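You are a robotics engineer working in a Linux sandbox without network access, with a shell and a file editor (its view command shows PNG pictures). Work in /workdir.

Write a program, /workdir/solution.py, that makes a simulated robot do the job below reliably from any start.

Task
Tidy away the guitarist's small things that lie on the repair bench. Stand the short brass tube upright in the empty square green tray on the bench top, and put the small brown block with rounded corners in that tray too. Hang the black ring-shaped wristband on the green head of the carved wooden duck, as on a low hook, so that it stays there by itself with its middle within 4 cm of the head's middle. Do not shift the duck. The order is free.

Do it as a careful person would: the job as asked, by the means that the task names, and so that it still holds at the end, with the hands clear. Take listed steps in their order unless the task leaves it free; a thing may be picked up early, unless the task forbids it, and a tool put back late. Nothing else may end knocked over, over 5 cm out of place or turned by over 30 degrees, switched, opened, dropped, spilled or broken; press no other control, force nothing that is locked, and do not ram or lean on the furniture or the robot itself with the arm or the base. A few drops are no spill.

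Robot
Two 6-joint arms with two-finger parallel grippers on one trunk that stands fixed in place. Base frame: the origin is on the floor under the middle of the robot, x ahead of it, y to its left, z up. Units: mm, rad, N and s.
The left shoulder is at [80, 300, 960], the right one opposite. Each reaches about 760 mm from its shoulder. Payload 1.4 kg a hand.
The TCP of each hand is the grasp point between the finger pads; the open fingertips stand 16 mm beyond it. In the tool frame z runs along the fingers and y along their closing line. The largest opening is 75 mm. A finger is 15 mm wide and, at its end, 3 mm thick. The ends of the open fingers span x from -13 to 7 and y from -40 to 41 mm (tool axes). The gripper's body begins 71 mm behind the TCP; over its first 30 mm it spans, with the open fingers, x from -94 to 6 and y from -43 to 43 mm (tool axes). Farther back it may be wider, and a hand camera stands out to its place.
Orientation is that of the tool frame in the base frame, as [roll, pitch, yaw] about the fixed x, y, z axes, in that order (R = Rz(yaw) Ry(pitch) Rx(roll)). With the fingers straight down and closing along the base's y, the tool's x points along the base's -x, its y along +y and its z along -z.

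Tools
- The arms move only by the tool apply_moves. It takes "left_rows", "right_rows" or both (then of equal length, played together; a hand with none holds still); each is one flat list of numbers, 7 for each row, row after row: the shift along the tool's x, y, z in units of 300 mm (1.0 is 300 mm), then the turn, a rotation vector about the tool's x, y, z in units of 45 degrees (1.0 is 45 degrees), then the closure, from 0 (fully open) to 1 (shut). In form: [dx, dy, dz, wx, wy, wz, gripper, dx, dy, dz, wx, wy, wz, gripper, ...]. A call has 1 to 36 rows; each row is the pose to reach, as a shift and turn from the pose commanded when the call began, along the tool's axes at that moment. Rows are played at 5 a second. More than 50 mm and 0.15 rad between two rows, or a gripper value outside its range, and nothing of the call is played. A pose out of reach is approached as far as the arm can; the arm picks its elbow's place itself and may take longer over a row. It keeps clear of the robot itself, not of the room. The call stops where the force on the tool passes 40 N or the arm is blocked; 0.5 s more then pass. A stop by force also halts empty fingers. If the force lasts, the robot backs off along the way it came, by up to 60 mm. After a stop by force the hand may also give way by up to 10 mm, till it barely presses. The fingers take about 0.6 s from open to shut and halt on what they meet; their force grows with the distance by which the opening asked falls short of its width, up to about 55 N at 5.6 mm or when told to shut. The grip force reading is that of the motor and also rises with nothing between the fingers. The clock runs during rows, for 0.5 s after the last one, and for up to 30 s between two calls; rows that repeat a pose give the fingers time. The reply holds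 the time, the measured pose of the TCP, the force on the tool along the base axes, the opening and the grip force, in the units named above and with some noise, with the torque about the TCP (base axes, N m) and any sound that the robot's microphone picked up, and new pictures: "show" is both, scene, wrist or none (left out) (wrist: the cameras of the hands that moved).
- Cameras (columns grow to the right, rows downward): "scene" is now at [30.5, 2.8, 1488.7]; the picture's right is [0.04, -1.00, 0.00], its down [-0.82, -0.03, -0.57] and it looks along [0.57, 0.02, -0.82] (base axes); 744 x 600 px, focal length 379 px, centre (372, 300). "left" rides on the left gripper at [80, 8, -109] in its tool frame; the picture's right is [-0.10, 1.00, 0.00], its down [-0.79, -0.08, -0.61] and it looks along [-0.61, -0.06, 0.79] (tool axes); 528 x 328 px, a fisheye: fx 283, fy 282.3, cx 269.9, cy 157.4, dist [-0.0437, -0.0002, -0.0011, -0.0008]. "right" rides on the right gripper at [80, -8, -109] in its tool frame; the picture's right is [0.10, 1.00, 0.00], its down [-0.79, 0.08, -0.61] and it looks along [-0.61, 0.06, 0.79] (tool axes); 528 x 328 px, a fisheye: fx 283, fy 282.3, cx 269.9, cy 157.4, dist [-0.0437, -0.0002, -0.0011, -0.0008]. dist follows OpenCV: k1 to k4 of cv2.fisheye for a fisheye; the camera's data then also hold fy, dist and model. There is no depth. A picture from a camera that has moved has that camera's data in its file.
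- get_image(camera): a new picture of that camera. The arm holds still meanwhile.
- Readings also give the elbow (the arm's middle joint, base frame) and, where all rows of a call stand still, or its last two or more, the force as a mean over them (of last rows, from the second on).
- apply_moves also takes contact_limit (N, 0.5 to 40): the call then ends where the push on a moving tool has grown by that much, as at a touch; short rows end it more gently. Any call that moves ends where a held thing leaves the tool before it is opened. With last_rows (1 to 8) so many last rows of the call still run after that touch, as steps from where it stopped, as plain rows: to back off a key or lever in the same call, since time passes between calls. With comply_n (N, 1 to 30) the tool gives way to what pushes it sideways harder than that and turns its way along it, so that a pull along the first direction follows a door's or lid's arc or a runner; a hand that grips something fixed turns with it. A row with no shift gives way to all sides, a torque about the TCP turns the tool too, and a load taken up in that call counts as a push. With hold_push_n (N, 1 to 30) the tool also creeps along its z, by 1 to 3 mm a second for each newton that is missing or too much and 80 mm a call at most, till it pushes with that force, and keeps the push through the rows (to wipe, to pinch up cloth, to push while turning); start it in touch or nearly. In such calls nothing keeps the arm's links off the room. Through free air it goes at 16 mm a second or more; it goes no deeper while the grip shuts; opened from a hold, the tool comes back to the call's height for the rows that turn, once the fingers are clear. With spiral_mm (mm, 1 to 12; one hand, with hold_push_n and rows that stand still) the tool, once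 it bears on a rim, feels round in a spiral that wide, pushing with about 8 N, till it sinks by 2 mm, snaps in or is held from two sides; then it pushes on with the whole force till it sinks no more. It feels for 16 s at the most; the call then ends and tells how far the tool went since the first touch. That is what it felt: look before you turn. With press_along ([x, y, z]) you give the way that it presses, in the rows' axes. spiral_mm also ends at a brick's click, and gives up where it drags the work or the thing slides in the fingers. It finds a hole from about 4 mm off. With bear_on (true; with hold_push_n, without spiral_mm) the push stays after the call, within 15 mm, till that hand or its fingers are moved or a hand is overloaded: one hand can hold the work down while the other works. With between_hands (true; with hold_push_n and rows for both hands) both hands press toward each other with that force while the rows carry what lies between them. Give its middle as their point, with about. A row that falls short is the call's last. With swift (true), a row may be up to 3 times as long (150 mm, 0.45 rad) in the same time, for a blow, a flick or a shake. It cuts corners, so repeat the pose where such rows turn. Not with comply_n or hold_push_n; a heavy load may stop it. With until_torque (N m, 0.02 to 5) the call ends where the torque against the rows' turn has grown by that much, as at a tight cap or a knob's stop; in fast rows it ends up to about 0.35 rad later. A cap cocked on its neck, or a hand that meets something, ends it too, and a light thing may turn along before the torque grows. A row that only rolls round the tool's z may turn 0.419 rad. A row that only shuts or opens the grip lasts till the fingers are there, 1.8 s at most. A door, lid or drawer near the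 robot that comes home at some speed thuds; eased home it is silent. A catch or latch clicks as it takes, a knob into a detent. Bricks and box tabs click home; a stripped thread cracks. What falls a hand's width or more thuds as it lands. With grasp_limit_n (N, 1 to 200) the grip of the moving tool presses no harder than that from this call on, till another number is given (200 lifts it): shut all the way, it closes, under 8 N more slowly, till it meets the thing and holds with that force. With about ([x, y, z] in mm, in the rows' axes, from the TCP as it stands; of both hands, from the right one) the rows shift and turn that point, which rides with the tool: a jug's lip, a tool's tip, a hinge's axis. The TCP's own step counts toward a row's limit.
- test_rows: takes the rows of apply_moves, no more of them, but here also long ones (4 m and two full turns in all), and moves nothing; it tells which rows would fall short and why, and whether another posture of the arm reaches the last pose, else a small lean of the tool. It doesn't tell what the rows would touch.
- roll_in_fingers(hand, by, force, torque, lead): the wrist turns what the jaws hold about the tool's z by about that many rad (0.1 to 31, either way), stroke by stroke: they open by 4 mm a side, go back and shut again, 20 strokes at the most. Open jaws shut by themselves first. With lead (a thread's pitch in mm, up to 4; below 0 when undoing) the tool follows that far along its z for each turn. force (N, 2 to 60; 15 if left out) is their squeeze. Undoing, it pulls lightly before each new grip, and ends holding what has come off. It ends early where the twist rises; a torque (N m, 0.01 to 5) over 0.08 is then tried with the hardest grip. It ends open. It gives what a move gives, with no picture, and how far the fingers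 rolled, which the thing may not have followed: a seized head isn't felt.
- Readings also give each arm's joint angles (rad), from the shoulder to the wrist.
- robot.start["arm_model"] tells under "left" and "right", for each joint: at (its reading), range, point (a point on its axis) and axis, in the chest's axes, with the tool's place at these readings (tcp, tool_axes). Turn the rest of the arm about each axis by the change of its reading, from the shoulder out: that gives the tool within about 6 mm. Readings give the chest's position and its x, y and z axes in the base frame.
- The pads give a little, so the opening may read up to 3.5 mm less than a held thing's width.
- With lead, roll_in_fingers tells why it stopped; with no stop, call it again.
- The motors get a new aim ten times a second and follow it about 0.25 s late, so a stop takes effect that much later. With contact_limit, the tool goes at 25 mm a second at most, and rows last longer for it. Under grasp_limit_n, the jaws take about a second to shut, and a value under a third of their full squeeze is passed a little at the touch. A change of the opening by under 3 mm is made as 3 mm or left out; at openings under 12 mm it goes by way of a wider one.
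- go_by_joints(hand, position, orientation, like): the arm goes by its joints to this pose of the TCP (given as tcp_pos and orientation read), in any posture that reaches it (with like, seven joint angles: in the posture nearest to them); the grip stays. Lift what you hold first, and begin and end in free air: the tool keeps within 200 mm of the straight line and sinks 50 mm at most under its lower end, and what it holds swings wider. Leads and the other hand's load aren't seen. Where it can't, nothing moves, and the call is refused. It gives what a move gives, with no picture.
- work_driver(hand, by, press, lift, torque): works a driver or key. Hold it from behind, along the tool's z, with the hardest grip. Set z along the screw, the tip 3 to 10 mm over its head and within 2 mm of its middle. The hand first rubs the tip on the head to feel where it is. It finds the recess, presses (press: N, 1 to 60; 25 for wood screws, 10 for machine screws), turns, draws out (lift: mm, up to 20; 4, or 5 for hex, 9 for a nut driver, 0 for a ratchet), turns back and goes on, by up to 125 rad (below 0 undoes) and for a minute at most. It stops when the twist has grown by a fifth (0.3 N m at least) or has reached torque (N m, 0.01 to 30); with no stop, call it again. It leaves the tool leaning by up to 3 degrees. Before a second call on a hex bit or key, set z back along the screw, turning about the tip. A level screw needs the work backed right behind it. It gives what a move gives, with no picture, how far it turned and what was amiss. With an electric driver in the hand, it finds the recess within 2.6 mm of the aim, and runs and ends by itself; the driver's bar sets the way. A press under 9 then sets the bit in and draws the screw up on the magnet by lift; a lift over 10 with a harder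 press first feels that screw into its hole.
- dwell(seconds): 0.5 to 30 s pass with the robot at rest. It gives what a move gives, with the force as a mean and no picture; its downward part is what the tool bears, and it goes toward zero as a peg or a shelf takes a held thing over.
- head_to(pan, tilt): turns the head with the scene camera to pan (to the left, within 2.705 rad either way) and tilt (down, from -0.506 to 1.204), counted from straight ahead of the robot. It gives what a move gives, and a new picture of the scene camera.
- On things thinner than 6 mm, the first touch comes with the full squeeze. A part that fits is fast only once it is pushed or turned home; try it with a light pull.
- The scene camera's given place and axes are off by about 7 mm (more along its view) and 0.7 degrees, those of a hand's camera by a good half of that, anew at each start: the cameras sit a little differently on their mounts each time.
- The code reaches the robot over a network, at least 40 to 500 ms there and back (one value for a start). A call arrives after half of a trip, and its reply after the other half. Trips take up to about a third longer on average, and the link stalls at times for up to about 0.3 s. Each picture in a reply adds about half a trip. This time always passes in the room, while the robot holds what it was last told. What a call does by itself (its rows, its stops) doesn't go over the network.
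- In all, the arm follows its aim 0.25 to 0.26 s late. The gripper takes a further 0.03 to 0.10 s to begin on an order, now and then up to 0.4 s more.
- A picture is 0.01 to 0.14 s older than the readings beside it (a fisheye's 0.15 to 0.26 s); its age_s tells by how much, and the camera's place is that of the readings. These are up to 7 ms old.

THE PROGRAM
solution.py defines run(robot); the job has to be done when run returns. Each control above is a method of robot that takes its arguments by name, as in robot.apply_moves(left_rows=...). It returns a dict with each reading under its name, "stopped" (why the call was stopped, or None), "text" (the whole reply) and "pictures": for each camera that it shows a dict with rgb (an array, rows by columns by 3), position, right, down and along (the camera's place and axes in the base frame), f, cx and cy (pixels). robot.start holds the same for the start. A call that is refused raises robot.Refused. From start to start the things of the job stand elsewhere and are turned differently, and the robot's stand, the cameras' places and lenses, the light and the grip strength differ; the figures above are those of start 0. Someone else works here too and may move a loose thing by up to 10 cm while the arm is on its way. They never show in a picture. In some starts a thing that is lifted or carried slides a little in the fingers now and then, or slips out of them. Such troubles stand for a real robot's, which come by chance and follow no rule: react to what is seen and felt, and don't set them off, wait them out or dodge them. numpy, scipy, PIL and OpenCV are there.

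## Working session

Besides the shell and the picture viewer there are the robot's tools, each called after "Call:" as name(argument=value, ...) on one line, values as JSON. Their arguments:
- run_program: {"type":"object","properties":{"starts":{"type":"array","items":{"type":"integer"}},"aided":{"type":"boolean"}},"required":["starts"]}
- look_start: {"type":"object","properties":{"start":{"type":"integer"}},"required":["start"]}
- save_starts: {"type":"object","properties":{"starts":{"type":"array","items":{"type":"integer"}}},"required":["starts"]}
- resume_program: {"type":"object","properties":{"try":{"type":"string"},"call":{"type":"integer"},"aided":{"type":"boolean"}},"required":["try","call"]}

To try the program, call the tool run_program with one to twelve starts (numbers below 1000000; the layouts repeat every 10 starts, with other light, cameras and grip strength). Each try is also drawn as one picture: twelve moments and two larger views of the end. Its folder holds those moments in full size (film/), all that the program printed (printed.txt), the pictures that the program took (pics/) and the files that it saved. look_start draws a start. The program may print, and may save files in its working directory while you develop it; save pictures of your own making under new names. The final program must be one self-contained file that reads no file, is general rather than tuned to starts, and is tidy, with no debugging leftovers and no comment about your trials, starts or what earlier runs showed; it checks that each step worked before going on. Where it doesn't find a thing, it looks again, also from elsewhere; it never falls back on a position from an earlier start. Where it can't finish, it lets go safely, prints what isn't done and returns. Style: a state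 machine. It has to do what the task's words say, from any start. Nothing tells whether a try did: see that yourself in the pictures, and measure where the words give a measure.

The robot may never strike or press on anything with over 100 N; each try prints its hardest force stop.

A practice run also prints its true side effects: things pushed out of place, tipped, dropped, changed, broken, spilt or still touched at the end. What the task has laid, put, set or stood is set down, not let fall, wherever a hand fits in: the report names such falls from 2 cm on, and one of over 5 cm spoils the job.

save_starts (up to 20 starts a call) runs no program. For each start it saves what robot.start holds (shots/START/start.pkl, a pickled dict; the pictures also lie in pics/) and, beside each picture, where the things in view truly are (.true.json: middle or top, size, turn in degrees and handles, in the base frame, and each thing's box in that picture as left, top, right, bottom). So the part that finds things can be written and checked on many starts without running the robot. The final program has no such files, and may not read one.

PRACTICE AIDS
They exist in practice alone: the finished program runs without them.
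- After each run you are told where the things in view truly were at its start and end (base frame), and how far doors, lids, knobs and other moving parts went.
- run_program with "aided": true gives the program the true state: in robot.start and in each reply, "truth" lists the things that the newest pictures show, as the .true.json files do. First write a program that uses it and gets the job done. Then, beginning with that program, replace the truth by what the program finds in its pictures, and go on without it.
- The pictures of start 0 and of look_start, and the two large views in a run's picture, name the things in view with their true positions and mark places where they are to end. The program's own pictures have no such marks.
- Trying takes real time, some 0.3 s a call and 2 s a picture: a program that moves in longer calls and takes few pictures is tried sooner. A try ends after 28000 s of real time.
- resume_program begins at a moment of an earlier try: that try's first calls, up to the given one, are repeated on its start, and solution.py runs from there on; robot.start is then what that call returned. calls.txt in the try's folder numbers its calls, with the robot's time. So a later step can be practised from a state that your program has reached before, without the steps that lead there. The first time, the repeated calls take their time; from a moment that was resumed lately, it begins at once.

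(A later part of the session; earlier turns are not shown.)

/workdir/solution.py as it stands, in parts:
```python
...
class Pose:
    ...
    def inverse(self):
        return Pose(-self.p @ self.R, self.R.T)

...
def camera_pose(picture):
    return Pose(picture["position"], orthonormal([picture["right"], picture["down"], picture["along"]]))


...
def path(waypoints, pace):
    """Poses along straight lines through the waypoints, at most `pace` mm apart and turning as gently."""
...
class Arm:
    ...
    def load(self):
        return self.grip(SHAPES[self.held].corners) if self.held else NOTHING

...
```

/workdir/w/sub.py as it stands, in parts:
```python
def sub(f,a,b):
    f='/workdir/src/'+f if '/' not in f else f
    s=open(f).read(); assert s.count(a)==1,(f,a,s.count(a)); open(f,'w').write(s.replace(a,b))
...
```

```bash
cd /workdir && cat src/g_job.py
```

```text
# ---------------------------------------------------------------- the job

GRIP_FORCE = 30
HEAD_POSES = ((0.0, 0.9), (0.3, 0.8), (-0.3, 0.8))
SWINGS = (25, 0, 45)
SCENE_SPREAD = spread_of(5, 0.5)
MOST_EFFORT = 150
UNDONE = {"block": "the block is not in the tray", "tube": "the tube does not stand in the tray",
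          "band": "the wristband does not hang on the duck's head"}


class Job:
    """The state machine. Each state is a method that returns the next one. States and setbacks
    count as effort; after too much of it, a held thing is put down and the job ends."""

    def __init__(self, robot):
        self.robot = robot
        self.arms = [Arm(robot, "right"), Arm(robot, "left")]
        self.bench = Bench()
        self.planner = Planner(self.bench, self.arms)
        self.arm, self.name, self.plan = self.arms[0], None, None
        self.trail, self.surveyed, self.effort, self.tries = [], False, 0, 0

    def run(self):
        state = self.survey
        while state and self.effort < MOST_EFFORT + 45:
            self.effort += 1
            try:
                state = state()
            except (Trouble, self.robot.Refused) as trouble:
                print(f"{state.__name__}: {trouble}")
                self.effort += 5
                state = self.recover if self.effort < MOST_EFFORT + 25 else self.abandon
        undone = [text for name, text in UNDONE.items() if not self.bench.done(name)]
        print("Not done: " + "; ".join(undone) if undone else "Done.")

    # ---- states

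    def survey(self):
        """Looks over the bench with the head, and with the hands for what that does not show."""
        if self.arm.held and self.scan(HEAD_POSES[:1]):
            return self.carry
        for arm in self.arms:
            self.park(arm)
        self.scan(HEAD_POSES)
        for arm, swing in [(arm, swing) for swing in SWINGS for arm in self.arms]:
            if self.bench.lost and not arm.held:
                self.overlook(arm, swing)
                self.park(arm)
        self.surveyed = not self.arm.held
        return self.carry if self.arm.held else self.choose

    def choose(self):
        """Decides on the next thing and the hand for it; a detour by the bench is the last resort."""
        names = [name for name, destination in DESTINATION.items() if self.effort < MOST_EFFORT
                 and not self.bench.done(name) and not self.bench.lost & {name, destination}]
        if not self.surveyed and (self.bench.lost or not names):
            return self.survey
        for direct in (True, False):
            options = []
            for name in names:
                risk, arm, pick = self.planner.transfer(name, direct)
                options += [(risk + 0.15 * len(options), name, arm, pick)] if pick else []
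                if risk < 0.9:
                    break
            if options:
                _, self.name, self.arm, self.plan = min(options, key=lambda each: each[0])
                return self.approach
        return None if self.surveyed else self.survey

    def approach(self):
        self.surveyed = False
        for arm in self.arms:
            if arm is not self.arm:
                self.park(arm)
        if self.arm.mount is None:
            if not any(self.overlook(self.arm, swing) for swing in SWINGS):
                raise Trouble(f"the {self.arm.side} hand's camera does not show the things")
            return self.choose
        self.arm.set_opening(self.plan.opening)
        return self.grasp if self.follow(self.plan) else self.choose

    def grasp(self):
        arm, width = self.arm, self.plan.width
        arm.set_opening(0, grasp_limit_n=GRIP_FORCE)
        if not max(1.5, width - 6) < arm.opening < width + 6:
            raise Trouble(f"the fingers closed to {arm.opening:.0f} mm on the {self.name}")
        arm.grip = arm.tool.inverse() @ self.bench.poses.pop(self.name)
        arm.grip.p[1] = np.sign(arm.grip.p[1]) * BAND_MIDDLE if self.name == "band" else 0
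        arm.held, arm.held_width, self.tries = self.name, arm.opening, 0
        return self.lift

    def lift(self):
        """Lifts the thing a little. One that slides far in the fingers is put back, to be taken anew."""
        arm, grip = self.arm, self.arm.grip
        arm.go(arm.tool.shifted(30 * UP), ROUGH)
        self.look()
        return self.carry if length(arm.grip.p - grip.p) < 10 else self.put_back

    def put_back(self):
        self.put_down()
        return self.release

    def carry(self):
        """Takes the held thing to its destination or, failing that, to a free place."""
        arm = self.arm
        self.tries += 1
        direct = self.tries < 5 and self.effort < MOST_EFFORT and DESTINATION[arm.held] not in self.bench.lost
        load = arm, arm.held, arm.grip, arm.held_width
        plans = (direct and self.planner.places(*load, True)) or self.planner.places(*load, False)
        if not plans and self.tries == 1:
            self.planner.failures.append(self.plan.stations[-1])
            return self.put_back
        if not plans:
            raise Trouble(f"there is no place for the {arm.held}")
        self.plan = plans[0]
        return self.release if self.follow(self.plan) else self.carry

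    def release(self):
        arm, name = self.arm, self.arm.held
        pose = arm.tool @ arm.grip
        if self.plan.anchor == "duck":
            pose = self.bench.poses["duck"] @ hanging(0)
        else:
            pose.R = levelled(pose.R, nearest_axis(np.eye(3), pose.R[2]))
            pose.p[2] += self.bench.ground(pose.p) - pose(SHAPES[name].corners)[:, 2].min()
        if self.plan.anchor is None:
            self.planner.failures.append(arm.tool)
        self.bench.poses[name], arm.held = pose, None
        arm.set_opening(self.plan.opening)
        self.withdraw()
        self.look(name)
        return self.choose

    def recover(self):
        """Takes the hand back into free air, and looks at the bench anew."""
        arm = self.arm
        if self.plan:
            self.planner.failures.append(self.plan.stations[-1])
        arm.note(self.robot.dwell(seconds=1))
        if arm.slipped:
            self.bench.lost.add(arm.held)
            arm.held = None
        if not arm.held and arm.closure == 1:
            arm.set_opening(arm.opening + 14)
        self.withdraw()
        return self.survey

    def abandon(self):
        """The last resort: lowers a held thing till it rests on something, lets go and rises."""
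        arm = self.arm
        if arm.held:
            self.put_down()
            arm.held = None
            arm.set_opening(arm.opening + 14)
        arm.go(arm.tool.shifted(80 * UP), ROUGH)

    # ---- looking

    def scene_view(self, picture):
        view = View(picture, camera_pose(picture))
        view.screens += [(solid, view.camera.inverse()) for arm in self.arms for solid in arm.bulk()]
        return view

    def scan(self, head_poses):
        """Turns the head till it has shown where everything is, and tells whether it has."""
        for pan, tilt in head_poses:
            view = self.scene_view(self.robot.head_to(pan=pan, tilt=tilt)["pictures"]["scene"])
            if self.bench.front is None:
                self.bench.find_front(view)
            self.bench.explore(view, SCENE_SPREAD, set(SHAPES) - {self.arm.held})
            if not self.bench.lost:
                return True
        return False

    def overlook(self, arm, swing):
        """Looks over the bench from above, and searches for lost things. The fingertips show how
        the camera sits, and the things how the hand stands. Tells whether enough of them show."""
        heading = -arm.outward * swing * DEG
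        position = (arm.chain.points[0] + 370 * yawed(heading)[:, 0]) * [1, 1, 0] + (BENCH + 205) * UP
        arm.set_opening(OPEN)
        self.travel(arm, Pose(position, hand_axes(heading, 28 * DEG)))
        picture, mount = arm.pictures("wrist")[arm.side], arm.mount
        view = View(picture, arm.tool @ mount if mount else camera_pose(picture))
        if mount is None:
            view.camera, _ = view.fit(view.camera, [(OPEN_TIPS, arm.tool, np.zeros(6))], spread_of(6, 0.3))
            mount = arm.tool.inverse() @ view.camera
        view.add_fingers(arm.tool, arm.opening)
        view.aim(self.bench.placed(self.bench.lost))
        view.camera, matches = self.bench.match(view, spread_of(10, 2), {})
        if sum(match.quality > SEEN for match in matches.values()) < (1 if arm.mount else 2):
            return False
        self.bench.explore(view, spread_of(5, 1), set(self.bench.lost))
        arm.mount = mount
        arm.sight(view.camera)
        return True

    def look(self, wanted=None, distance=5, seek=False):
        """Measures the held thing, the things on the bench and the hand's true pose, and checks
        with the head that nothing has been moved. Tells whether the wanted thing shows; with
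        `seek`, it is searched for nearby if it does not show well."""
        arm, lost = self.arm, set(self.bench.lost)
        pictures = arm.pictures("both")
        view = View(pictures[arm.side], arm.tool @ arm.mount)
        view.add_fingers(arm.tool, arm.opening)
        if arm.held:
            self.measure_grip(view)
        shown = self.bench.track(view, arm.doubt(), {wanted: distance})
        if shown:
            arm.sight(view.camera)
        quality = shown[wanted].quality if wanted in shown else 0
        found = seek and quality < SURE and self.bench.seek(view, wanted, SURE + 0.1, nearby=True)
        self.bench.check(self.scene_view(pictures["scene"]), SCENE_SPREAD, dict.fromkeys(SHAPES, 4))
        if self.bench.lost - lost:
            raise Trouble(f"the {min(self.bench.lost - lost)} is not where it was")
        return found or wanted is None or wanted in shown

    def measure_grip(self, view):
        """Finds out whether the held thing has slid down between the pads. Only the band shows
        well how it has turned there."""
        arm, shape, others = self.arm, SHAPES[self.arm.held], self.bench.placed(self.bench.lost)
        pitch, angles = (0.1, [0, -0.35, 0.35]) if arm.held == "band" else (0.02, [0])

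        def fitted(drop, angle):
            pose = (arm.tool @ arm.grip.turned([0, angle, 0])).shifted(-drop * UP)
            return view.fit(view.camera, [(shape, pose, np.array([1, 1, 3, pitch, pitch, 0.02]))], others=others)[1][0]

        _, before = view.trace(shape, arm.tool @ arm.grip, view.camera, others, 2)
        if before.visible > 0.55:
            best = fitted(0, 0)
            if best.quality < HELD:
                matches = [fitted(*change) for change in grid(range(-6, 37, 6), angles)]
                best = max([best] + matches, key=lambda match: match.quality * (match.visible > 0.45))
            if best.quality > max(HELD, before.quality + 0.2):
                arm.grip = arm.tool.inverse() @ best.pose
        view.screens += [(solid, arm.mount.inverse() @ arm.grip) for solid in shape.solids]

    # ---- moving

    def fly_over(self, arm, goal):
        up, *onward = self.planner.route(arm, goal)
        arm.go(up, ROUGH)
        arm.move(onward, 30)

    def travel(self, arm, goal):
        self.fly_over(arm, goal)
        arm.go(goal, ROUGH)

    def park(self, arm):
        """Takes a hand out of the head's view; with a load it stays over the bench."""
        x, y, height = (self.bench.front + 50, 450, 110) if arm.held else (300, 400, 190)
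        goal = Pose([x, arm.outward * y, BENCH + height], hand_axes(arm.outward * 22 * DEG, 20 * DEG))
        if arm.tool.gap(goal)[0] > 30:
            self.travel(arm, goal)

    def follow(self, plan):
        """Goes through the stations with a look at each. They follow small changes of the anchor
        and the grip; after a large one the hand withdraws, and the answer is False."""
        def frames():
            return self.bench.poses.get(plan.anchor, ORIGIN), arm.grip if arm.held else ORIGIN

        def goal(station):
            (anchor_then, grip_then), (anchor_now, grip_now) = planned, frames()
            return anchor_now @ anchor_then.inverse() @ station @ grip_then @ grip_now.inverse()

        def strayed(station):
            distance, angle = station.gap(goal(station))
            return distance > 12 or angle > 8 * DEG

        arm, first, last = self.arm, plan.stations[0], plan.stations[-1]
        planned, self.trail = frames(), []
        self.fly_over(arm, first)
        if arm.tool.p[2] > first.p[2] + 30:
            self.look(plan.anchor, seek=not arm.held)
        if strayed(first):
            return False
        for station in plan.stations[:-1] if arm.held else plan.stations:
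            for _ in range(3):
                arm.go(goal(station), ROUGH if station is first else FINE)
                if station is not first:
                    self.look(plan.anchor, 2)
                elif not self.look(plan.anchor, seek=not arm.held):
                    self.bench.lost.add(plan.anchor)
                    raise Trouble(f"the hand's camera does not show the {plan.anchor}")
                if strayed(station):
                    self.withdraw()
                    return False
                if station is first or arm.tool.gap(goal(station))[0] < FINE + 1:
                    break
            self.trail.append(arm.tool)
        if arm.held:
            arm.lower(goal(last))
        return True

    def put_down(self):
        """Lowers the held thing straight down, till it rests on something."""
        load = self.arm.tool(self.arm.load)
        self.arm.lower(self.arm.tool.shifted((self.bench.ground(load.mean(0)) - load[:, 2].min()) * UP))

    def withdraw(self):
        """Goes back the way that the hand came."""
        trail, self.trail = self.trail, []
        for pose in trail[::-1]:
            if pose.p[2] > self.arm.tool.p[2] + 20:
                self.arm.go(pose, 4.5)


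def run(robot):
    Job(robot).run()
```

```bash
cd /workdir && python - <<'E'
import sys; sys.path.insert(0,'w')
from sub import sub
sub('src/g_job.py','except (Trouble, self.robot.Refused) as trouble:','except (Trouble, self.robot.Refused, ValueError) as trouble:')
E
cat src/[a-z]_*.py > solution.py && python -c "import solution; print(solution.run)" && awk 'length>120' solution.py | wc -l && grep -n "open(\|pickle\|truth\|imwrite\|start [0-9]" solution.py; head -20 solution.py; python -m pyflakes solution.py 2>&1 | head; rm -rf w/src_v9; cp -r src w/src_v9; cp solution.py w/solution_v9.py; ls
```

```text
<function run at 0x7fd598be3380>
0
import cv2
import numpy as np
from scipy.ndimage import maximum_filter1d
from scipy.spatial import ConvexHull
from scipy.spatial.transform import Rotation

BENCH = 850.0
UP = np.array([0.0, 0.0, 1.0])
DEG = np.pi / 180
NOTHING = np.empty((0, 3))
DESTINATION = {"block": "tray", "tube": "tray", "band": "duck"}


# ---------------------------------------------------------------- geometry

def turn(vector):
    return Rotation.from_rotvec(vector).as_matrix()


def turn_vector(matrix):
python3.13: No module named pyflakes
log.txt
moves.txt
pics
runs
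shots
solution.py
src
start0
w
```

```bash
cd /workdir && python - <<'E'
import re
s=open('solution.py').read()
names=set(re.findall(r'^\s*def (\w+)',s,re.M))|set(re.findall(r'^class (\w+)',s,re.M))|set(re.findall(r'\b([A-Z][A-Z_]{2,})\b',s))
for n in sorted(names):
    c=len(re.findall(r'\b'+n+r'\b',s))
    if c<2: print(n,c)
E
sed -i '1i """Puts the block and the upright tube into the tray, and hangs the wristband on the duck'"'"'s head.\n\nThe things are found by fitting their outlines to the pictures. The hand'"'"'s camera tells where the\nhand truly is, a planner picks the safest holds and ways, and a state machine checks each step."""\n' src/a_geom.py && head -8 src/a_geom.py && cat src/[a-z]_*.py > solution.py && python -c "import solution" && cp solution.py w/solution_v9.py && cp src/* w/src_v9/
```

```text
INTER_LINEAR 1
__call__ 1
__matmul__ 1
"""Puts the block and the upright tube into the tray, and hangs the wristband on the duck's head.

The things are found by fitting their outlines to the pictures. The hand's camera tells where the
hand truly is, a planner picks the safest holds and ways, and a state machine checks each step."""

import cv2
import numpy as np
from scipy.ndimage import maximum_filter1d
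```

Call:
run_program(starts=[73,74,75,76,77,78,79,80,81,82])

```text
start 73: the program ran to its end; ended at 188 s after 103 calls; force stops 0; side effects: none; picture: runs/035_start73/film.png
truly, at the start (base frame, mm): brass slide middle [645.0, -65.0, 880.0], turned -163.0 degrees; green tested tray top [620.0, -170.0, 853.0], turned 0.0 degrees; felt waxing block middle [447.0, -112.0, 865.0], turned -3.0 degrees; wristband middle [580.0, 60.0, 857.0], turned 0.0 degrees; carved duck middle [563.0, 250.0, 918.0], turned 0.0 degrees; green tested tray middle [620.0, -170.0, 875.0], turned 0.0 degrees; fuzz pedal foot button middle [748.0, -250.0, 897.0], slid to -0.0 (shut 0.0, open 3.0); rechargeable battery middle [734.0, -136.0, 859.0], turned 99.0 degrees; fuzz pedal middle [790.0, -250.0, 870.0], turned -90.0 degrees; rechargeable battery middle [734.0, -88.0, 859.0], turned 94.0 degrees; fuzz pedal level knob middle [802.0, -276.0, 899.0], turned to 135.0 degrees (shut 0.0, open 270.0); fuzz pedal fuzz knob middle [802.0, -224.0, 899.0], turned to 135.0 degrees (shut 0.0, open 270.0); red instrument lead plug middle [710.0, 398.0, 857.0], turned 0.0 degrees; nine volt battery middle [734.0, -40.0, 859.0], turned 89.0 degrees; red instrument lead middle [730.0, 224.0, 854.0]; label roll middle [760.0, -540.0, 868.0], turned 0.0 degrees
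truly, at the end (base frame, mm): brass slide middle [587.0, -169.0, 884.0], turned -161.0 degrees; felt waxing block middle [640.0, -169.0, 869.0], turned -1.0 degrees; wristband middle [512.0, 248.0, 953.0], turned 10.0 degrees; carved duck middle [563.0, 250.0, 918.0], turned 0.0 degrees; green tested tray middle [620.0, -170.0, 875.0], turned 0.0 degrees
truly, parts that move: fuzz pedal foot button slides from 0 (shut) to 3 (open) mm: -0 at the start, -0 to -0 on the way, -0 at the end; fuzz pedal level knob turns from 0 (shut) to 270 (open) degrees: 135 at the start, 135 to 135 on the way, 135 at the end; fuzz pedal fuzz knob turns from 0 (shut) to 270 (open) degrees: 135 at the start, 135 to 135 on the way, 135 at the end; battery tester test button slides from 0 (shut) to 3 (open) mm: -0 at the start, -0 to -0 on the way, -0 at the end
Done.

start 74: the program ran to its end; ended at 241 s after 111 calls; force stops 0; side effects: none; picture: runs/035_start74/film.png
truly, at the start (base frame, mm): brass slide middle [572.0, -66.0, 880.0], turned -59.0 degrees; green tested tray top [620.0, -220.0, 853.0], turned 0.0 degrees; felt waxing block middle [454.0, -107.0, 865.0], turned -77.0 degrees; wristband middle [580.0, 10.0, 857.0], turned 0.0 degrees; carved duck middle [563.0, 200.0, 918.0], turned 0.0 degrees; green tested tray middle [620.0, -220.0, 875.0], turned 0.0 degrees; red instrument lead plug middle [710.0, 348.0, 857.0], turned 0.0 degrees; fuzz pedal foot button middle [748.0, -300.0, 897.0], slid to -0.0 (shut 0.0, open 3.0); red instrument lead far plug middle [750.0, 338.0, 857.0], turned 0.0 degrees; rechargeable battery middle [734.0, -186.0, 859.0], turned 99.0 degrees; red instrument lead middle [730.0, 174.0, 854.0];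 guitar lead far plug middle [555.0, 628.0, 857.0], turned -1.0 degrees; rechargeable battery middle [734.0, -138.0, 859.0], turned 94.0 degrees; blue instrument lead plug middle [785.0, 348.0, 857.0], turned 0.0 degrees; fuzz pedal middle [790.0, -300.0, 870.0], turned -90.0 degrees; nine volt battery middle [734.0, -90.0, 859.0], turned 89.0 degrees
truly, at the end (base frame, mm): brass slide middle [599.0, -219.0, 884.0], turned -105.0 degrees; green tested tray top [620.0, -220.0, 853.0], turned 0.0 degrees; felt waxing block middle [654.0, -219.0, 869.0], turned -96.0 degrees; wristband middle [512.0, 197.0, 953.0], turned 13.0 degrees; carved duck middle [563.0, 200.0, 918.0], turned -1.0 degrees; guitar lead far plug middle [555.0, 628.0, 857.0], turned -1.0 degrees; green tested tray middle [620.0, -220.0, 875.0], turned 0.0 degrees
truly, parts that move: fuzz pedal foot button slides from 0 (shut) to 3 (open) mm: -0 at the start, -0 to -0 on the way, -0 at the end; fuzz pedal fuzz knob turns from 0 (shut) to 270 (open) degrees: 135 at the start, 135 to 135 on the way, 135 at the end; battery tester test button slides from 0 (shut) to 3 (open) mm: -0 at the start, -0 to -0 on the way, -0 at the end; fuzz pedal level knob turns from 0 (shut) to 270 (open) degrees: 135 at the start, 135 to 135 on the way, 135 at the end
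release: the right hand does not get to its place
Done.

start 75: the program ran to its end; ended at 271 s after 108 calls; force stops 0; side effects: none; picture: runs/035_start75/film.png
truly, at the start (base frame, mm): brass slide middle [459.0, -4.0, 880.0], turned 153.0 degrees; green tested tray top [570.0, -220.0, 853.0], turned 0.0 degrees; felt waxing block middle [426.0, -170.0, 865.0], turned -98.0 degrees; wristband middle [530.0, 10.0, 857.0], turned 0.0 degrees; carved duck middle [513.0, 200.0, 918.0], turned 0.0 degrees; green tested tray middle [570.0, -220.0, 875.0], turned 0.0 degrees; red instrument lead plug middle [660.0, 348.0, 857.0], turned 0.0 degrees; fuzz pedal foot button middle [698.0, -300.0, 897.0], slid to -0.0 (shut 0.0, open 3.0); red instrument lead far plug middle [700.0, 338.0, 857.0], turned 0.0 degrees; rechargeable battery middle [684.0, -186.0, 859.0], turned 99.0 degrees; red instrument lead middle [680.0, 174.0, 854.0]; rechargeable battery middle [684.0, -138.0, 859.0], turned 94.0 degrees; blue instrument lead plug middle [735.0, 348.0, 857.0], turned 0.0 degrees; fuzz pedal middle [740.0, -300.0, 870.0], turned -90.0 degrees; guitar lead far plug middle [505.0, 628.0, 857.0], turned -1.0 degrees; fuzz pedal level knob middle [752.0, -326.0, 899.0], turned to 135.0 degrees (shut 0.0, open 270.0)
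truly, at the end (base frame, mm): brass slide middle [547.0, -221.0, 884.0], turned 105.0 degrees; green tested tray top [570.0, -220.0, 853.0], turned 0.0 degrees; felt waxing block middle [604.0, -219.0, 869.0], turned -96.0 degrees; wristband middle [462.0, 198.0, 954.0], turned 19.0 degrees; carved duck middle [513.0, 200.0, 918.0], turned 0.0 degrees; green tested tray middle [570.0, -220.0, 875.0], turned 0.0 degrees; red instrument lead plug middle [660.0, 348.0, 857.0], turned 0.0 degrees; fuzz pedal foot button middle [698.0, -300.0, 897.0], slid to -0.0 (shut 0.0, open 3.0); red instrument lead far plug middle [700.0, 338.0, 857.0], turned 0.0 degrees
truly, parts that move: fuzz pedal foot button slides from 0 (shut) to 3 (open) mm: -0 at the start, -0 to -0 on the way, -0 at the end; fuzz pedal level knob turns from 0 (shut) to 270 (open) degrees: 135 at the start, 135 to 135 on the way, 135 at the end; fuzz pedal fuzz knob turns from 0 (shut) to 270 (open) degrees: 135 at the start, 135 to 135 on the way, 135 at the end; battery tester test button slides from 0 (shut) to 3 (open) mm: -0 at the start, -0 to -0 on the way, -0 at the end
approach: the block is not where it was
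Done.

start 76: the program ran to its end; ended at 182 s after 104 calls; force stops 0; side effects: none; picture: runs/035_start76/film.png
truly, at the start (base frame, mm): brass slide middle [547.0, -71.0, 880.0], turned -101.0 degrees; green tested tray top [620.0, -220.0, 853.0], turned 0.0 degrees; felt waxing block middle [476.0, -33.0, 865.0], turned -37.0 degrees; wristband middle [580.0, 10.0, 857.0], turned 0.0 degrees; carved duck middle [563.0, 200.0, 918.0], turned 0.0 degrees; green tested tray middle [620.0, -220.0, 875.0], turned 0.0 degrees; red instrument lead plug middle [710.0, 348.0, 857.0], turned 0.0 degrees; fuzz pedal foot button middle [748.0, -300.0, 897.0], slid to -0.0 (shut 0.0, open 3.0); red instrument lead far plug middle [750.0, 338.0, 857.0], turned 0.0 degrees; rechargeable battery middle [734.0, -186.0, 859.0], turned 99.0 degrees; red instrument lead middle [730.0, 174.0, 854.0]; guitar lead far plug middle [555.0, 628.0, 857.0], turned -1.0 degrees; rechargeable battery middle [734.0, -138.0, 859.0], turned 94.0 degrees; blue instrument lead plug middle [785.0, 348.0, 857.0], turned 0.0 degrees; fuzz pedal middle [790.0, -300.0, 870.0], turned -90.0 degrees; nine volt battery middle [734.0, -90.0, 859.0], turned 89.0 degrees
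truly, at the end (base frame, mm): brass slide middle [597.0, -220.0, 884.0], turned -118.0 degrees; green tested tray top [620.0, -220.0, 853.0], turned 0.0 degrees; felt waxing block middle [646.0, -204.0, 869.0], turned -65.0 degrees; wristband middle [512.0, 204.0, 954.0], turned 16.0 degrees; carved duck middle [563.0, 200.0, 918.0], turned 0.0 degrees; guitar lead far plug middle [555.0, 628.0, 857.0], turned -1.0 degrees; green tested tray middle [620.0, -220.0, 875.0], turned 0.0 degrees; red instrument lead plug middle [710.0, 348.0, 857.0], turned 0.0 degrees
truly, parts that move: fuzz pedal foot button slides from 0 (shut) to 3 (open) mm: -0 at the start, -0 to -0 on the way, -0 at the end; battery tester test button slides from 0 (shut) to 3 (open) mm: -0 at the start, -0 to -0 on the way, -0 at the end; fuzz pedal fuzz knob turns from 0 (shut) to 270 (open) degrees: 135 at the start, 135 to 135 on the way, 135 at the end; fuzz pedal level knob turns from 0 (shut) to 270 (open) degrees: 135 at the start, 135 to 135 on the way, 135 at the end
Done.

start 77: the program ran to its end; ended at 182 s after 100 calls; force stops 0; side effects: none; picture: runs/035_start77/film.png
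truly, at the start (base frame, mm): brass slide middle [453.0, -25.0, 880.0], turned 147.0 degrees; green tested tray top [570.0, -220.0, 853.0], turned 0.0 degrees; felt waxing block middle [419.0, -160.0, 865.0], turned -20.0 degrees; wristband middle [530.0, 10.0, 857.0], turned 0.0 degrees; carved duck middle [513.0, 200.0, 918.0], turned 0.0 degrees; green tested tray middle [570.0, -220.0, 875.0], turned 0.0 degrees; red instrument lead plug middle [660.0, 348.0, 857.0], turned 0.0 degrees; fuzz pedal foot button middle [698.0, -300.0, 897.0], slid to -0.0 (shut 0.0, open 3.0); red instrument lead far plug middle [700.0, 338.0, 857.0], turned 0.0 degrees; red instrument lead middle [680.0, 174.0, 854.0]; rechargeable battery middle [684.0, -186.0, 859.0], turned 99.0 degrees; rechargeable battery middle [684.0, -138.0, 859.0], turned 94.0 degrees; blue instrument lead plug middle [735.0, 348.0, 857.0], turned 0.0 degrees; fuzz pedal middle [740.0, -300.0, 870.0], turned -90.0 degrees; guitar lead far plug middle [505.0, 628.0, 857.0], turned -1.0 degrees; nine volt battery middle [684.0, -90.0, 859.0], turned 89.0 degrees
truly, at the end (base frame, mm): brass slide middle [535.0, -192.0, 884.0], turned 110.0 degrees; felt waxing block middle [590.0, -214.0, 869.0], turned -6.0 degrees; wristband middle [462.0, 201.0, 954.0], turned 18.0 degrees; carved duck middle [513.0, 200.0, 918.0], turned -1.0 degrees; guitar lead far plug middle [505.0, 628.0, 857.0], turned -1.0 degrees; green tested tray middle [571.0, -215.0, 875.0], turned 0.0 degrees; red instrument lead plug middle [660.0, 348.0, 857.0], turned 0.0 degrees; fuzz pedal foot button middle [698.0, -300.0, 897.0], slid to -0.0 (shut 0.0, open 3.0)
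truly, parts that move: fuzz pedal foot button slides from 0 (shut) to 3 (open) mm: -0 at the start, -0 to -0 on the way, -0 at the end; fuzz pedal fuzz knob turns from 0 (shut) to 270 (open) degrees: 135 at the start, 135 to 135 on the way, 135 at the end; fuzz pedal level knob turns from 0 (shut) to 270 (open) degrees: 135 at the start, 135 to 135 on the way, 135 at the end; battery tester test button slides from 0 (shut) to 3 (open) mm: -0 at the start, -0 to -0 on the way, -0 at the end
Done.

start 78: the program ran to its end; ended at 250 s after 118 calls; force stops 0; side effects: none; picture: runs/035_start78/film.png
truly, at the start (base frame, mm): brass slide middle [514.0, 6.0, 880.0], turned 28.0 degrees; green tested tray top [620.0, -170.0, 853.0], turned 0.0 degrees; felt waxing block middle [483.0, 84.0, 865.0], turned 7.0 degrees; wristband middle [580.0, 60.0, 857.0], turned 0.0 degrees; carved duck middle [563.0, 250.0, 918.0], turned 0.0 degrees; green tested tray middle [620.0, -170.0, 875.0], turned 0.0 degrees; fuzz pedal foot button middle [748.0, -250.0, 897.0], slid to -0.0 (shut 0.0, open 3.0); rechargeable battery middle [734.0, -136.0, 859.0], turned 99.0 degrees; fuzz pedal middle [790.0, -250.0, 870.0], turned -90.0 degrees; rechargeable battery middle [734.0, -88.0, 859.0], turned 94.0 degrees; fuzz pedal level knob middle [802.0, -276.0, 899.0], turned to 135.0 degrees (shut 0.0, open 270.0); fuzz pedal fuzz knob middle [802.0, -224.0, 899.0], turned to 135.0 degrees (shut 0.0, open 270.0); red instrument lead plug middle [710.0, 398.0, 857.0], turned 0.0 degrees; nine volt battery middle [734.0, -40.0, 859.0], turned 89.0 degrees; red instrument lead middle [730.0, 224.0, 854.0]; label roll middle [760.0, -540.0, 868.0], turned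 0.0 degrees
truly, at the end (base frame, mm): brass slide middle [592.0, -194.0, 884.0], turned 5.0 degrees; green tested tray top [620.0, -169.0, 853.0], turned 0.0 degrees; felt waxing block middle [638.0, -153.0, 869.0], turned 30.0 degrees; wristband middle [511.0, 250.0, 954.0], turned 13.0 degrees; carved duck middle [563.0, 250.0, 918.0], turned 0.0 degrees; green tested tray middle [620.0, -169.0, 875.0], turned 0.0 degrees
truly, parts that move: fuzz pedal foot button slides from 0 (shut) to 3 (open) mm: -0 at the start, -0 to -0 on the way, -0 at the end; fuzz pedal level knob turns from 0 (shut) to 270 (open) degrees: 135 at the start, 135 to 135 on the way, 135 at the end; fuzz pedal fuzz knob turns from 0 (shut) to 270 (open) degrees: 135 at the start, 135 to 135 on the way, 135 at the end; battery tester test button slides from 0 (shut) to 3 (open) mm: -0 at the start, -0 to -0 on the way, -0 at the end
approach: the block is not where it was
Done.

start 79: the program ran to its end; ended at 181 s after 103 calls; force stops 0; side effects: none; picture: runs/035_start79/film.png
truly, at the start (base frame, mm): brass slide middle [516.0, -40.0, 880.0], turned 178.0 degrees; green tested tray top [620.0, -220.0, 853.0], turned 0.0 degrees; felt waxing block middle [458.0, -152.0, 865.0], turned 175.0 degrees; wristband middle [580.0, 10.0, 857.0], turned 0.0 degrees; carved duck middle [563.0, 200.0, 918.0], turned 0.0 degrees; green tested tray middle [620.0, -220.0, 875.0], turned 0.0 degrees; red instrument lead plug middle [710.0, 348.0, 857.0], turned 0.0 degrees; fuzz pedal foot button middle [748.0, -300.0, 897.0], slid to -0.0 (shut 0.0, open 3.0); rechargeable battery middle [734.0, -186.0, 859.0], turned 99.0 degrees; red instrument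 lead middle [730.0, 174.0, 854.0]; red instrument lead far plug middle [750.0, 338.0, 857.0], turned 0.0 degrees; guitar lead far plug middle [555.0, 628.0, 857.0], turned -1.0 degrees; rechargeable battery middle [734.0, -138.0, 859.0], turned 94.0 degrees; fuzz pedal middle [790.0, -300.0, 870.0], turned -90.0 degrees; blue instrument lead plug middle [785.0, 348.0, 857.0], turned 0.0 degrees; nine volt battery middle [734.0, -90.0, 859.0], turned 89.0 degrees
truly, at the end (base frame, mm): brass slide middle [590.0, -242.0, 884.0], turned 138.0 degrees; green tested tray top [620.0, -220.0, 853.0], turned 0.0 degrees; felt waxing block middle [640.0, -219.0, 869.0], turned -172.0 degrees; wristband middle [512.0, 205.0, 953.0], turned 17.0 degrees; carved duck middle [563.0, 200.0, 918.0], turned 0.0 degrees; guitar lead far plug middle [555.0, 628.0, 857.0], turned -1.0 degrees; green tested tray middle [620.0, -220.0, 875.0], turned 0.0 degrees; red instrument lead plug middle [710.0, 348.0, 857.0], turned 0.0 degrees
truly, parts that move: fuzz pedal foot button slides from 0 (shut) to 3 (open) mm: -0 at the start, -0 to -0 on the way, -0 at the end; fuzz pedal fuzz knob turns from 0 (shut) to 270 (open) degrees: 135 at the start, 135 to 135 on the way, 135 at the end; fuzz pedal level knob turns from 0 (shut) to 270 (open) degrees: 135 at the start, 135 to 135 on the way, 135 at the end; battery tester test button slides from 0 (shut) to 3 (open) mm: -0 at the start, -0 to -0 on the way, -0 at the end
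Done.

start 80: the program ran to its end; ended at 209 s after 106 calls; force stops 0; side effects: none; picture: runs/035_start80/film.png
truly, at the start (base frame, mm): brass slide middle [654.0, -57.0, 880.0], turned -162.0 degrees; green tested tray top [620.0, -270.0, 853.0], turned 0.0 degrees; felt waxing block middle [452.0, -204.0, 865.0], turned 136.0 degrees; wristband middle [580.0, -40.0, 857.0], turned 0.0 degrees; carved duck middle [563.0, 150.0, 918.0], turned 0.0 degrees; green tested tray middle [620.0, -270.0, 875.0], turned 0.0 degrees; red instrument lead plug middle [710.0, 298.0, 857.0], turned 0.0 degrees; guitar lead far plug middle [555.0, 578.0, 857.0], turned -1.0 degrees; rechargeable battery middle [734.0, -236.0, 859.0], turned 99.0 degrees; fuzz pedal foot button middle [748.0, -350.0, 897.0], slid to -0.0 (shut 0.0, open 3.0); red instrument lead far plug middle [750.0, 288.0, 857.0], turned 0.0 degrees; rechargeable battery middle [734.0, -188.0, 859.0], turned 94.0 degrees; nine volt battery middle [734.0, -140.0, 859.0], turned 89.0 degrees; red instrument lead middle [730.0, 124.0, 854.0]; blue instrument lead plug middle [785.0, 298.0, 857.0], turned 0.0 degrees; fuzz pedal middle [790.0, -350.0, 870.0], turned -90.0 degrees
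truly, at the end (base frame, mm): brass slide middle [597.0, -291.0, 884.0], turned 175.0 degrees; green tested tray top [620.0, -270.0, 853.0], turned 0.0 degrees; felt waxing block middle [640.0, -271.0, 869.0], turned -178.0 degrees; wristband middle [513.0, 154.0, 953.0], turned 20.0 degrees; carved duck middle [564.0, 150.0, 918.0], turned 0.0 degrees; guitar lead far plug middle [555.0, 578.0, 857.0], turned -1.0 degrees; green tested tray middle [620.0, -270.0, 875.0], turned 0.0 degrees
truly, parts that move: fuzz pedal foot button slides from 0 (shut) to 3 (open) mm: -0 at the start, -0 to -0 on the way, -0 at the end; fuzz pedal fuzz knob turns from 0 (shut) to 270 (open) degrees: 135 at the start, 135 to 135 on the way, 135 at the end; fuzz pedal level knob turns from 0 (shut) to 270 (open) degrees: 135 at the start, 135 to 135 on the way, 135 at the end; battery tester test button slides from 0 (shut) to 3 (open) mm: -0 at the start, -0 to -0 on the way, -0 at the end
Done.

start 81: the program ran to its end; ended at 192 s after 111 calls; force stops 0; side effects: none; picture: runs/035_start81/film.png
truly, at the start (base frame, mm): brass slide middle [516.0, -38.0, 880.0], turned -106.0 degrees; green tested tray top [620.0, -220.0, 853.0], turned 0.0 degrees; felt waxing block middle [625.0, -93.0, 865.0], turned -22.0 degrees; wristband middle [580.0, 10.0, 857.0], turned 0.0 degrees; carved duck middle [563.0, 200.0, 918.0], turned 0.0 degrees; green tested tray middle [620.0, -220.0, 875.0], turned 0.0 degrees; red instrument lead plug middle [710.0, 348.0, 857.0], turned 0.0 degrees; fuzz pedal foot button middle [748.0, -300.0, 897.0], slid to -0.0 (shut 0.0, open 3.0); rechargeable battery middle [734.0, -186.0, 859.0], turned 99.0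 degrees; red instrument lead far plug middle [750.0, 338.0, 857.0], turned 0.0 degrees; red instrument lead middle [730.0, 174.0, 854.0]; guitar lead far plug middle [555.0, 628.0, 857.0], turned -1.0 degrees; rechargeable battery middle [734.0, -138.0, 859.0], turned 94.0 degrees; blue instrument lead plug middle [785.0, 348.0, 857.0], turned 0.0 degrees; fuzz pedal middle [790.0, -300.0, 870.0], turned -90.0 degrees; nine volt battery middle [734.0, -90.0, 859.0], turned 89.0 degrees
truly, at the end (base frame, mm): brass slide middle [653.0, -196.0, 884.0], turned -148.0 degrees; green tested tray top [620.0, -220.0, 853.0], turned 0.0 degrees; felt waxing block middle [619.0, -234.0, 869.0], turned -9.0 degrees; wristband middle [511.0, 203.0, 952.0], turned 0.0 degrees; carved duck middle [563.0, 200.0, 918.0], turned 0.0 degrees; guitar lead far plug middle [555.0, 628.0, 857.0], turned -1.0 degrees; green tested tray middle [620.0, -220.0, 875.0], turned 0.0 degrees
truly, parts that move: fuzz pedal foot button slides from 0 (shut) to 3 (open) mm: -0 at the start, -0 to -0 on the way, -0 at the end; battery tester test button slides from 0 (shut) to 3 (open) mm: -0 at the start, -0 to -0 on the way, -0 at the end; fuzz pedal fuzz knob turns from 0 (shut) to 270 (open) degrees: 135 at the start, 135 to 135 on the way, 135 at the end; fuzz pedal level knob turns from 0 (shut) to 270 (open) degrees: 135 at the start, 135 to 135 on the way, 135 at the end
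Done.

start 82: the program ran to its end; ended at 198 s after 107 calls; force stops 0; side effects: none; picture: runs/035_start82/film.png
truly, at the start (base frame, mm): brass slide middle [654.0, -26.0, 880.0], turned -165.0 degrees; green tested tray top [620.0, -220.0, 853.0], turned 0.0 degrees; felt waxing block middle [444.0, -71.0, 865.0], turned 57.0 degrees; wristband middle [580.0, 10.0, 857.0], turned 0.0 degrees; carved duck middle [563.0, 200.0, 918.0], turned 0.0 degrees; green tested tray middle [620.0, -220.0, 875.0], turned 0.0 degrees; red instrument lead plug middle [710.0, 348.0, 857.0], turned 0.0 degrees; fuzz pedal foot button middle [748.0, -300.0, 897.0], slid to -0.0 (shut 0.0, open 3.0); red instrument lead far plug middle [750.0, 338.0, 857.0], turned 0.0 degrees; rechargeable battery middle [734.0, -186.0, 859.0], turned 99.0 degrees; red instrument lead middle [730.0, 174.0, 854.0]; guitar lead far plug middle [555.0, 628.0, 857.0], turned -1.0 degrees; rechargeable battery middle [734.0, -138.0, 859.0], turned 94.0 degrees; blue instrument lead plug middle [785.0, 348.0, 857.0], turned 0.0 degrees; fuzz pedal middle [790.0, -300.0, 870.0], turned -90.0 degrees; nine volt battery middle [734.0, -90.0, 859.0], turned 89.0 degrees
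truly, at the end (base frame, mm): brass slide middle [599.0, -242.0, 884.0], turned 178.0 degrees; green tested tray top [620.0, -220.0, 853.0], turned 0.0 degrees; felt waxing block middle [639.0, -219.0, 869.0], turned 9.0 degrees; wristband middle [513.0, 203.0, 953.0], turned 13.0 degrees; carved duck middle [563.0, 200.0, 918.0], turned 0.0 degrees; guitar lead far plug middle [555.0, 628.0, 857.0], turned -1.0 degrees; green tested tray middle [620.0, -220.0, 875.0], turned 0.0 degrees
truly, parts that move: fuzz pedal foot button slides from 0 (shut) to 3 (open) mm: -0 at the start, -0 to -0 on the way, -0 at the end; fuzz pedal fuzz knob turns from 0 (shut) to 270 (open) degrees: 135 at the start, 135 to 135 on the way, 135 at the end; battery tester test button slides from 0 (shut) to 3 (open) mm: -0 at the start, -0 to -0 on the way, -0 at the end; fuzz pedal level knob turns from 0 (shut) to 270 (open) degrees: 135 at the start, 135 to 135 on the way, 135 at the end
Done.
```

View /workdir/runs/035_start74/film.png

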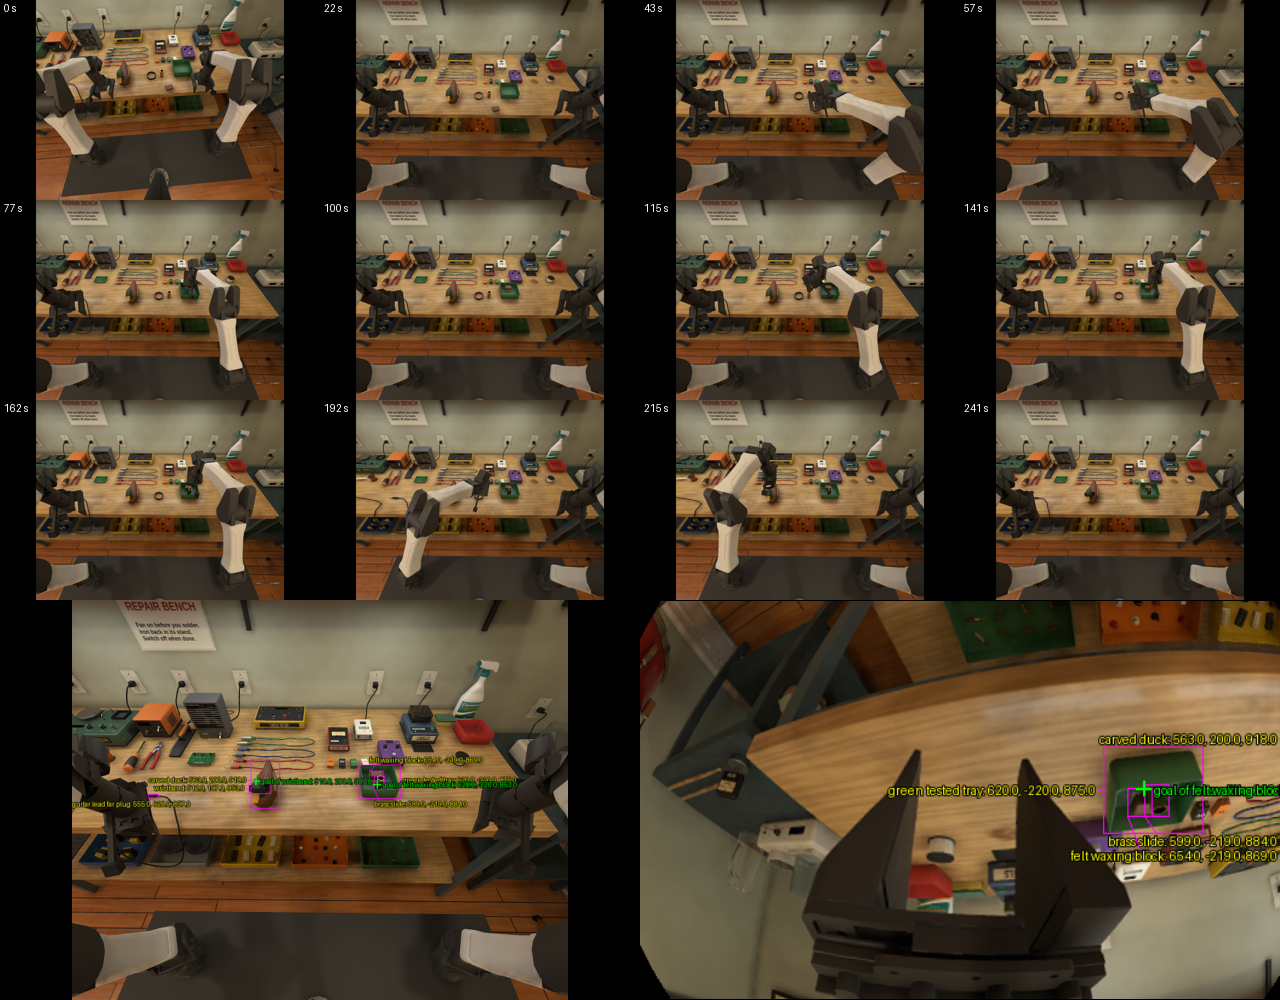

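View /workdir/runs/035_start77/film.png

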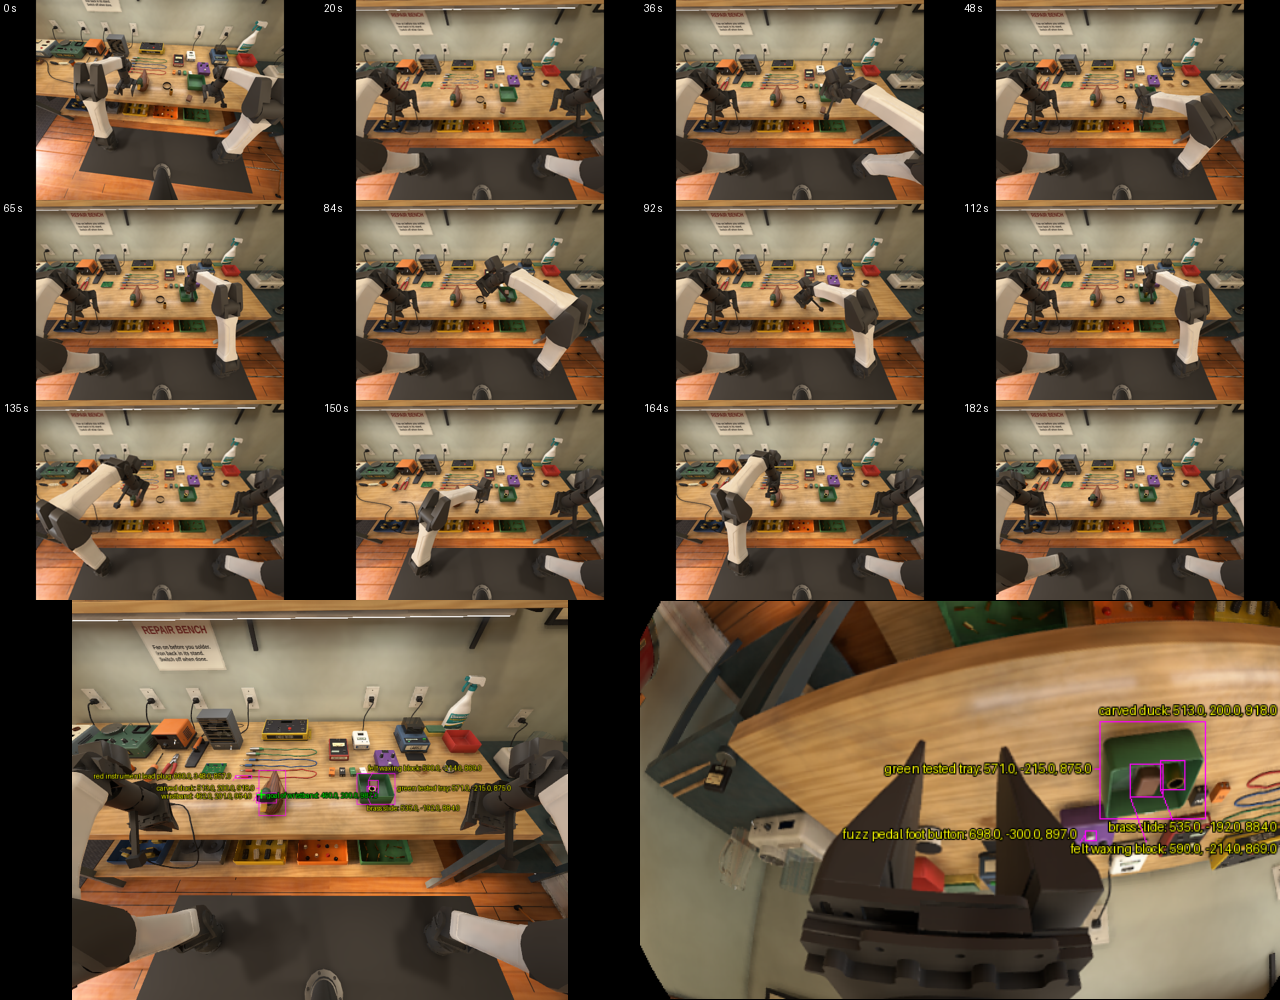

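```bash
cd /workdir && ls runs/035_start74 runs/035_start74/film && cut -c1-220 runs/035_start74/calls.txt | head -120
```

```text
runs/035_start74:
calls.txt
film
film.png
pics
printed.txt
solution.py

runs/035_start74/film:
00_0s.png
01_22s.png
02_43s.png
03_57s.png
04_77s.png
05_100s.png
06_115s.png
07_141s.png
08_162s.png
09_192s.png
10_215s.png
11_241s.png
1 2.4 s apply_moves
2 5.7 s apply_moves
3 8.2 s apply_moves
4 11.6 s apply_moves
5 13.1 s head_to
6 22.0 s apply_moves
7 23.4 s apply_moves
8 27.3 s apply_moves
9 28.4 s apply_moves
10 35.2 s apply_moves
11 37.7 s apply_moves
12 38.9 s apply_moves
13 41.8 s apply_moves
14 42.9 s apply_moves
15 45.8 s apply_moves
16 46.9 s apply_moves
17 49.2 s apply_moves
18 50.4 s apply_moves
19 54.1 s apply_moves
20 55.7 s apply_moves
21 56.8 s apply_moves
22 61.7 s apply_moves
23 62.8 s apply_moves
24 64.9 s apply_moves
25 66.0 s apply_moves
26 68.9 s apply_moves
27 70.3 s apply_moves
28 71.4 s apply_moves
29 73.5 s apply_moves
30 74.8 s apply_moves
31 76.2 s apply_moves
32 77.2 s apply_moves
33 79.6 s apply_moves
34 81.3 s apply_moves
35 83.5 s apply_moves
36 85.0 s apply_moves
37 86.9 s apply_moves
38 88.2 s apply_moves
39 89.5 s apply_moves
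40 91.5 s dwell
41 93.4 s apply_moves
42 98.5 s apply_moves
43 100.0 s head_to
44 104.5 s apply_moves
45 109.9 s apply_moves
46 111.0 s apply_moves
47 113.5 s apply_moves
48 114.7 s apply_moves
49 117.6 s apply_moves
50 119.0 s apply_moves
51 120.3 s apply_moves
52 121.4 s apply_moves
53 123.7 s apply_moves
54 125.1 s apply_moves
55 126.2 s apply_moves
56 130.0 s apply_moves
57 131.5 s apply_moves
58 132.8 s apply_moves
59 133.9 s apply_moves
60 138.4 s apply_moves
61 139.7 s apply_moves
62 140.8 s apply_moves
63 143.8 s apply_moves
64 145.2 s apply_moves
65 146.5 s apply_moves
66 147.6 s apply_moves
67 149.5 s apply_moves
68 150.8 s apply_moves
69 151.9 s apply_moves
70 154.2 s apply_moves
71 155.7 s apply_moves
72 157.8 s apply_moves
73 159.3 s apply_moves
74 161.3 s apply_moves
75 162.4 s apply_moves
76 166.3 s apply_moves
77 171.1 s apply_moves
78 173.0 s apply_moves
79 174.3 s apply_moves
80 178.2 s apply_moves
81 179.4 s apply_moves
82 183.9 s apply_moves
83 187.4 s apply_moves
84 188.5 s apply_moves
85 191.3 s apply_moves
86 192.4 s apply_moves
87 195.5 s apply_moves
88 196.8 s apply_moves
89 198.0 s apply_moves
90 200.3 s apply_moves
91 201.4 s apply_moves
92 205.0 s apply_moves
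93 206.5 s apply_moves
94 207.7 s apply_moves
95 212.5 s apply_moves
96 213.8 s apply_moves
97 214.9 s apply_moves
98 217.3 s apply_moves
99 218.6 s apply_moves
100 219.9 s apply_moves
101 221.0 s apply_moves
102 223.4 s apply_moves
103 225.1 s apply_moves
104 226.4 s apply_moves
105 228.5 s apply_moves
106 230.2 s apply_moves
107 231.8 s apply_moves
108 232.8 s apply_moves
109 235.0 s apply_moves
110 239.6 s apply_moves
111 241.0 s head_to
```

```bash
cd /workdir
python - <<'E'
import numpy as np, glob, json, cv2
E={73:((587,-169,884),(640,-169,869),(512,248,953),(563,250),(620,-170)),
74:((599,-219,884),(654,-219,869),(512,197,953),(563,200),(620,-220)),
75:((547,-221,884),(604,-219,869),(462,198,954),(513,200),(570,-220)),
76:((597,-220,884),(646,-204,869),(512,204,954),(563,200),(620,-220)),
77:((535,-192,884),(590,-214,869),(462,201,954),(513,200),(571,-215)),
78:((592,-194,884),(638,-153,869),(511,250,954),(563,250),(620,-169)),
79:((590,-242,884),(640,-219,869),(512,205,953),(563,200),(620,-220)),
80:((597,-291,884),(640,-271,869),(513,154,953),(564,150),(620,-270)),
81:((653,-196,884),(619,-234,869),(511,203,952),(563,200),(620,-220)),
82:((599,-242,884),(639,-219,869),(513,203,953),(563,200),(620,-220))}
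rows=[]
import solution as S
for s,(t,b,w,d,tr) in E.items():
    head=np.array([d[0]-49,d[1],965.3])
    print(s,'band-head',np.linalg.norm(np.array(w)-head).round(1),'tube in tray',np.array(t[:2])-tr,'block',np.array(b[:2])-tr)
    f=sorted(glob.glob(f'runs/035_start{s}/pics/*scene.png'))[-1]
    j=json.load(open(f[:-4]+'.json')); im=cv2.imread(f)
    cam=S.camera_pose(j)
    tiles=[]
    for p in (np.r_[d[0]-30,d[1],940],np.r_[tr,880]):
        l=cam.inverse()(p); u,v=(l[:2]/l[2]*j['f']+[j['cx'],j['cy']]).round().astype(int)
        tiles.append(cv2.resize(im[v-40:v+40,u-40:u+40],None,fx=3.5,fy=3.5,interpolation=cv2.INTER_CUBIC))
    t=np.vstack(tiles); cv2.putText(t,str(s),(4,20),0,0.7,(0,255,255),2); rows.append(t)
cv2.imwrite('w/ends_035.png',np.vstack([np.hstack(rows[:5]),np.hstack(rows[5:])]))
E
```

```text
73 band-head 12.6 tube in tray [-33   1] block [20  1]
74 band-head 12.8 tube in tray [-21   1] block [34  1]
75 band-head 11.6 tube in tray [-23  -1] block [34  1]
76 band-head 12.2 tube in tray [-23   0] block [26 16]
77 band-head 11.5 tube in tray [-36  23] block [19  1]
78 band-head 11.7 tube in tray [-28 -25] block [18 16]
79 band-head 13.4 tube in tray [-30 -22] block [20  1]
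80 band-head 13.1 tube in tray [-23 -21] block [20 -1]
81 band-head 14.0 tube in tray [33 24] block [ -1 -14]
82 band-head 12.7 tube in tray [-21 -22] block [19  1]
```

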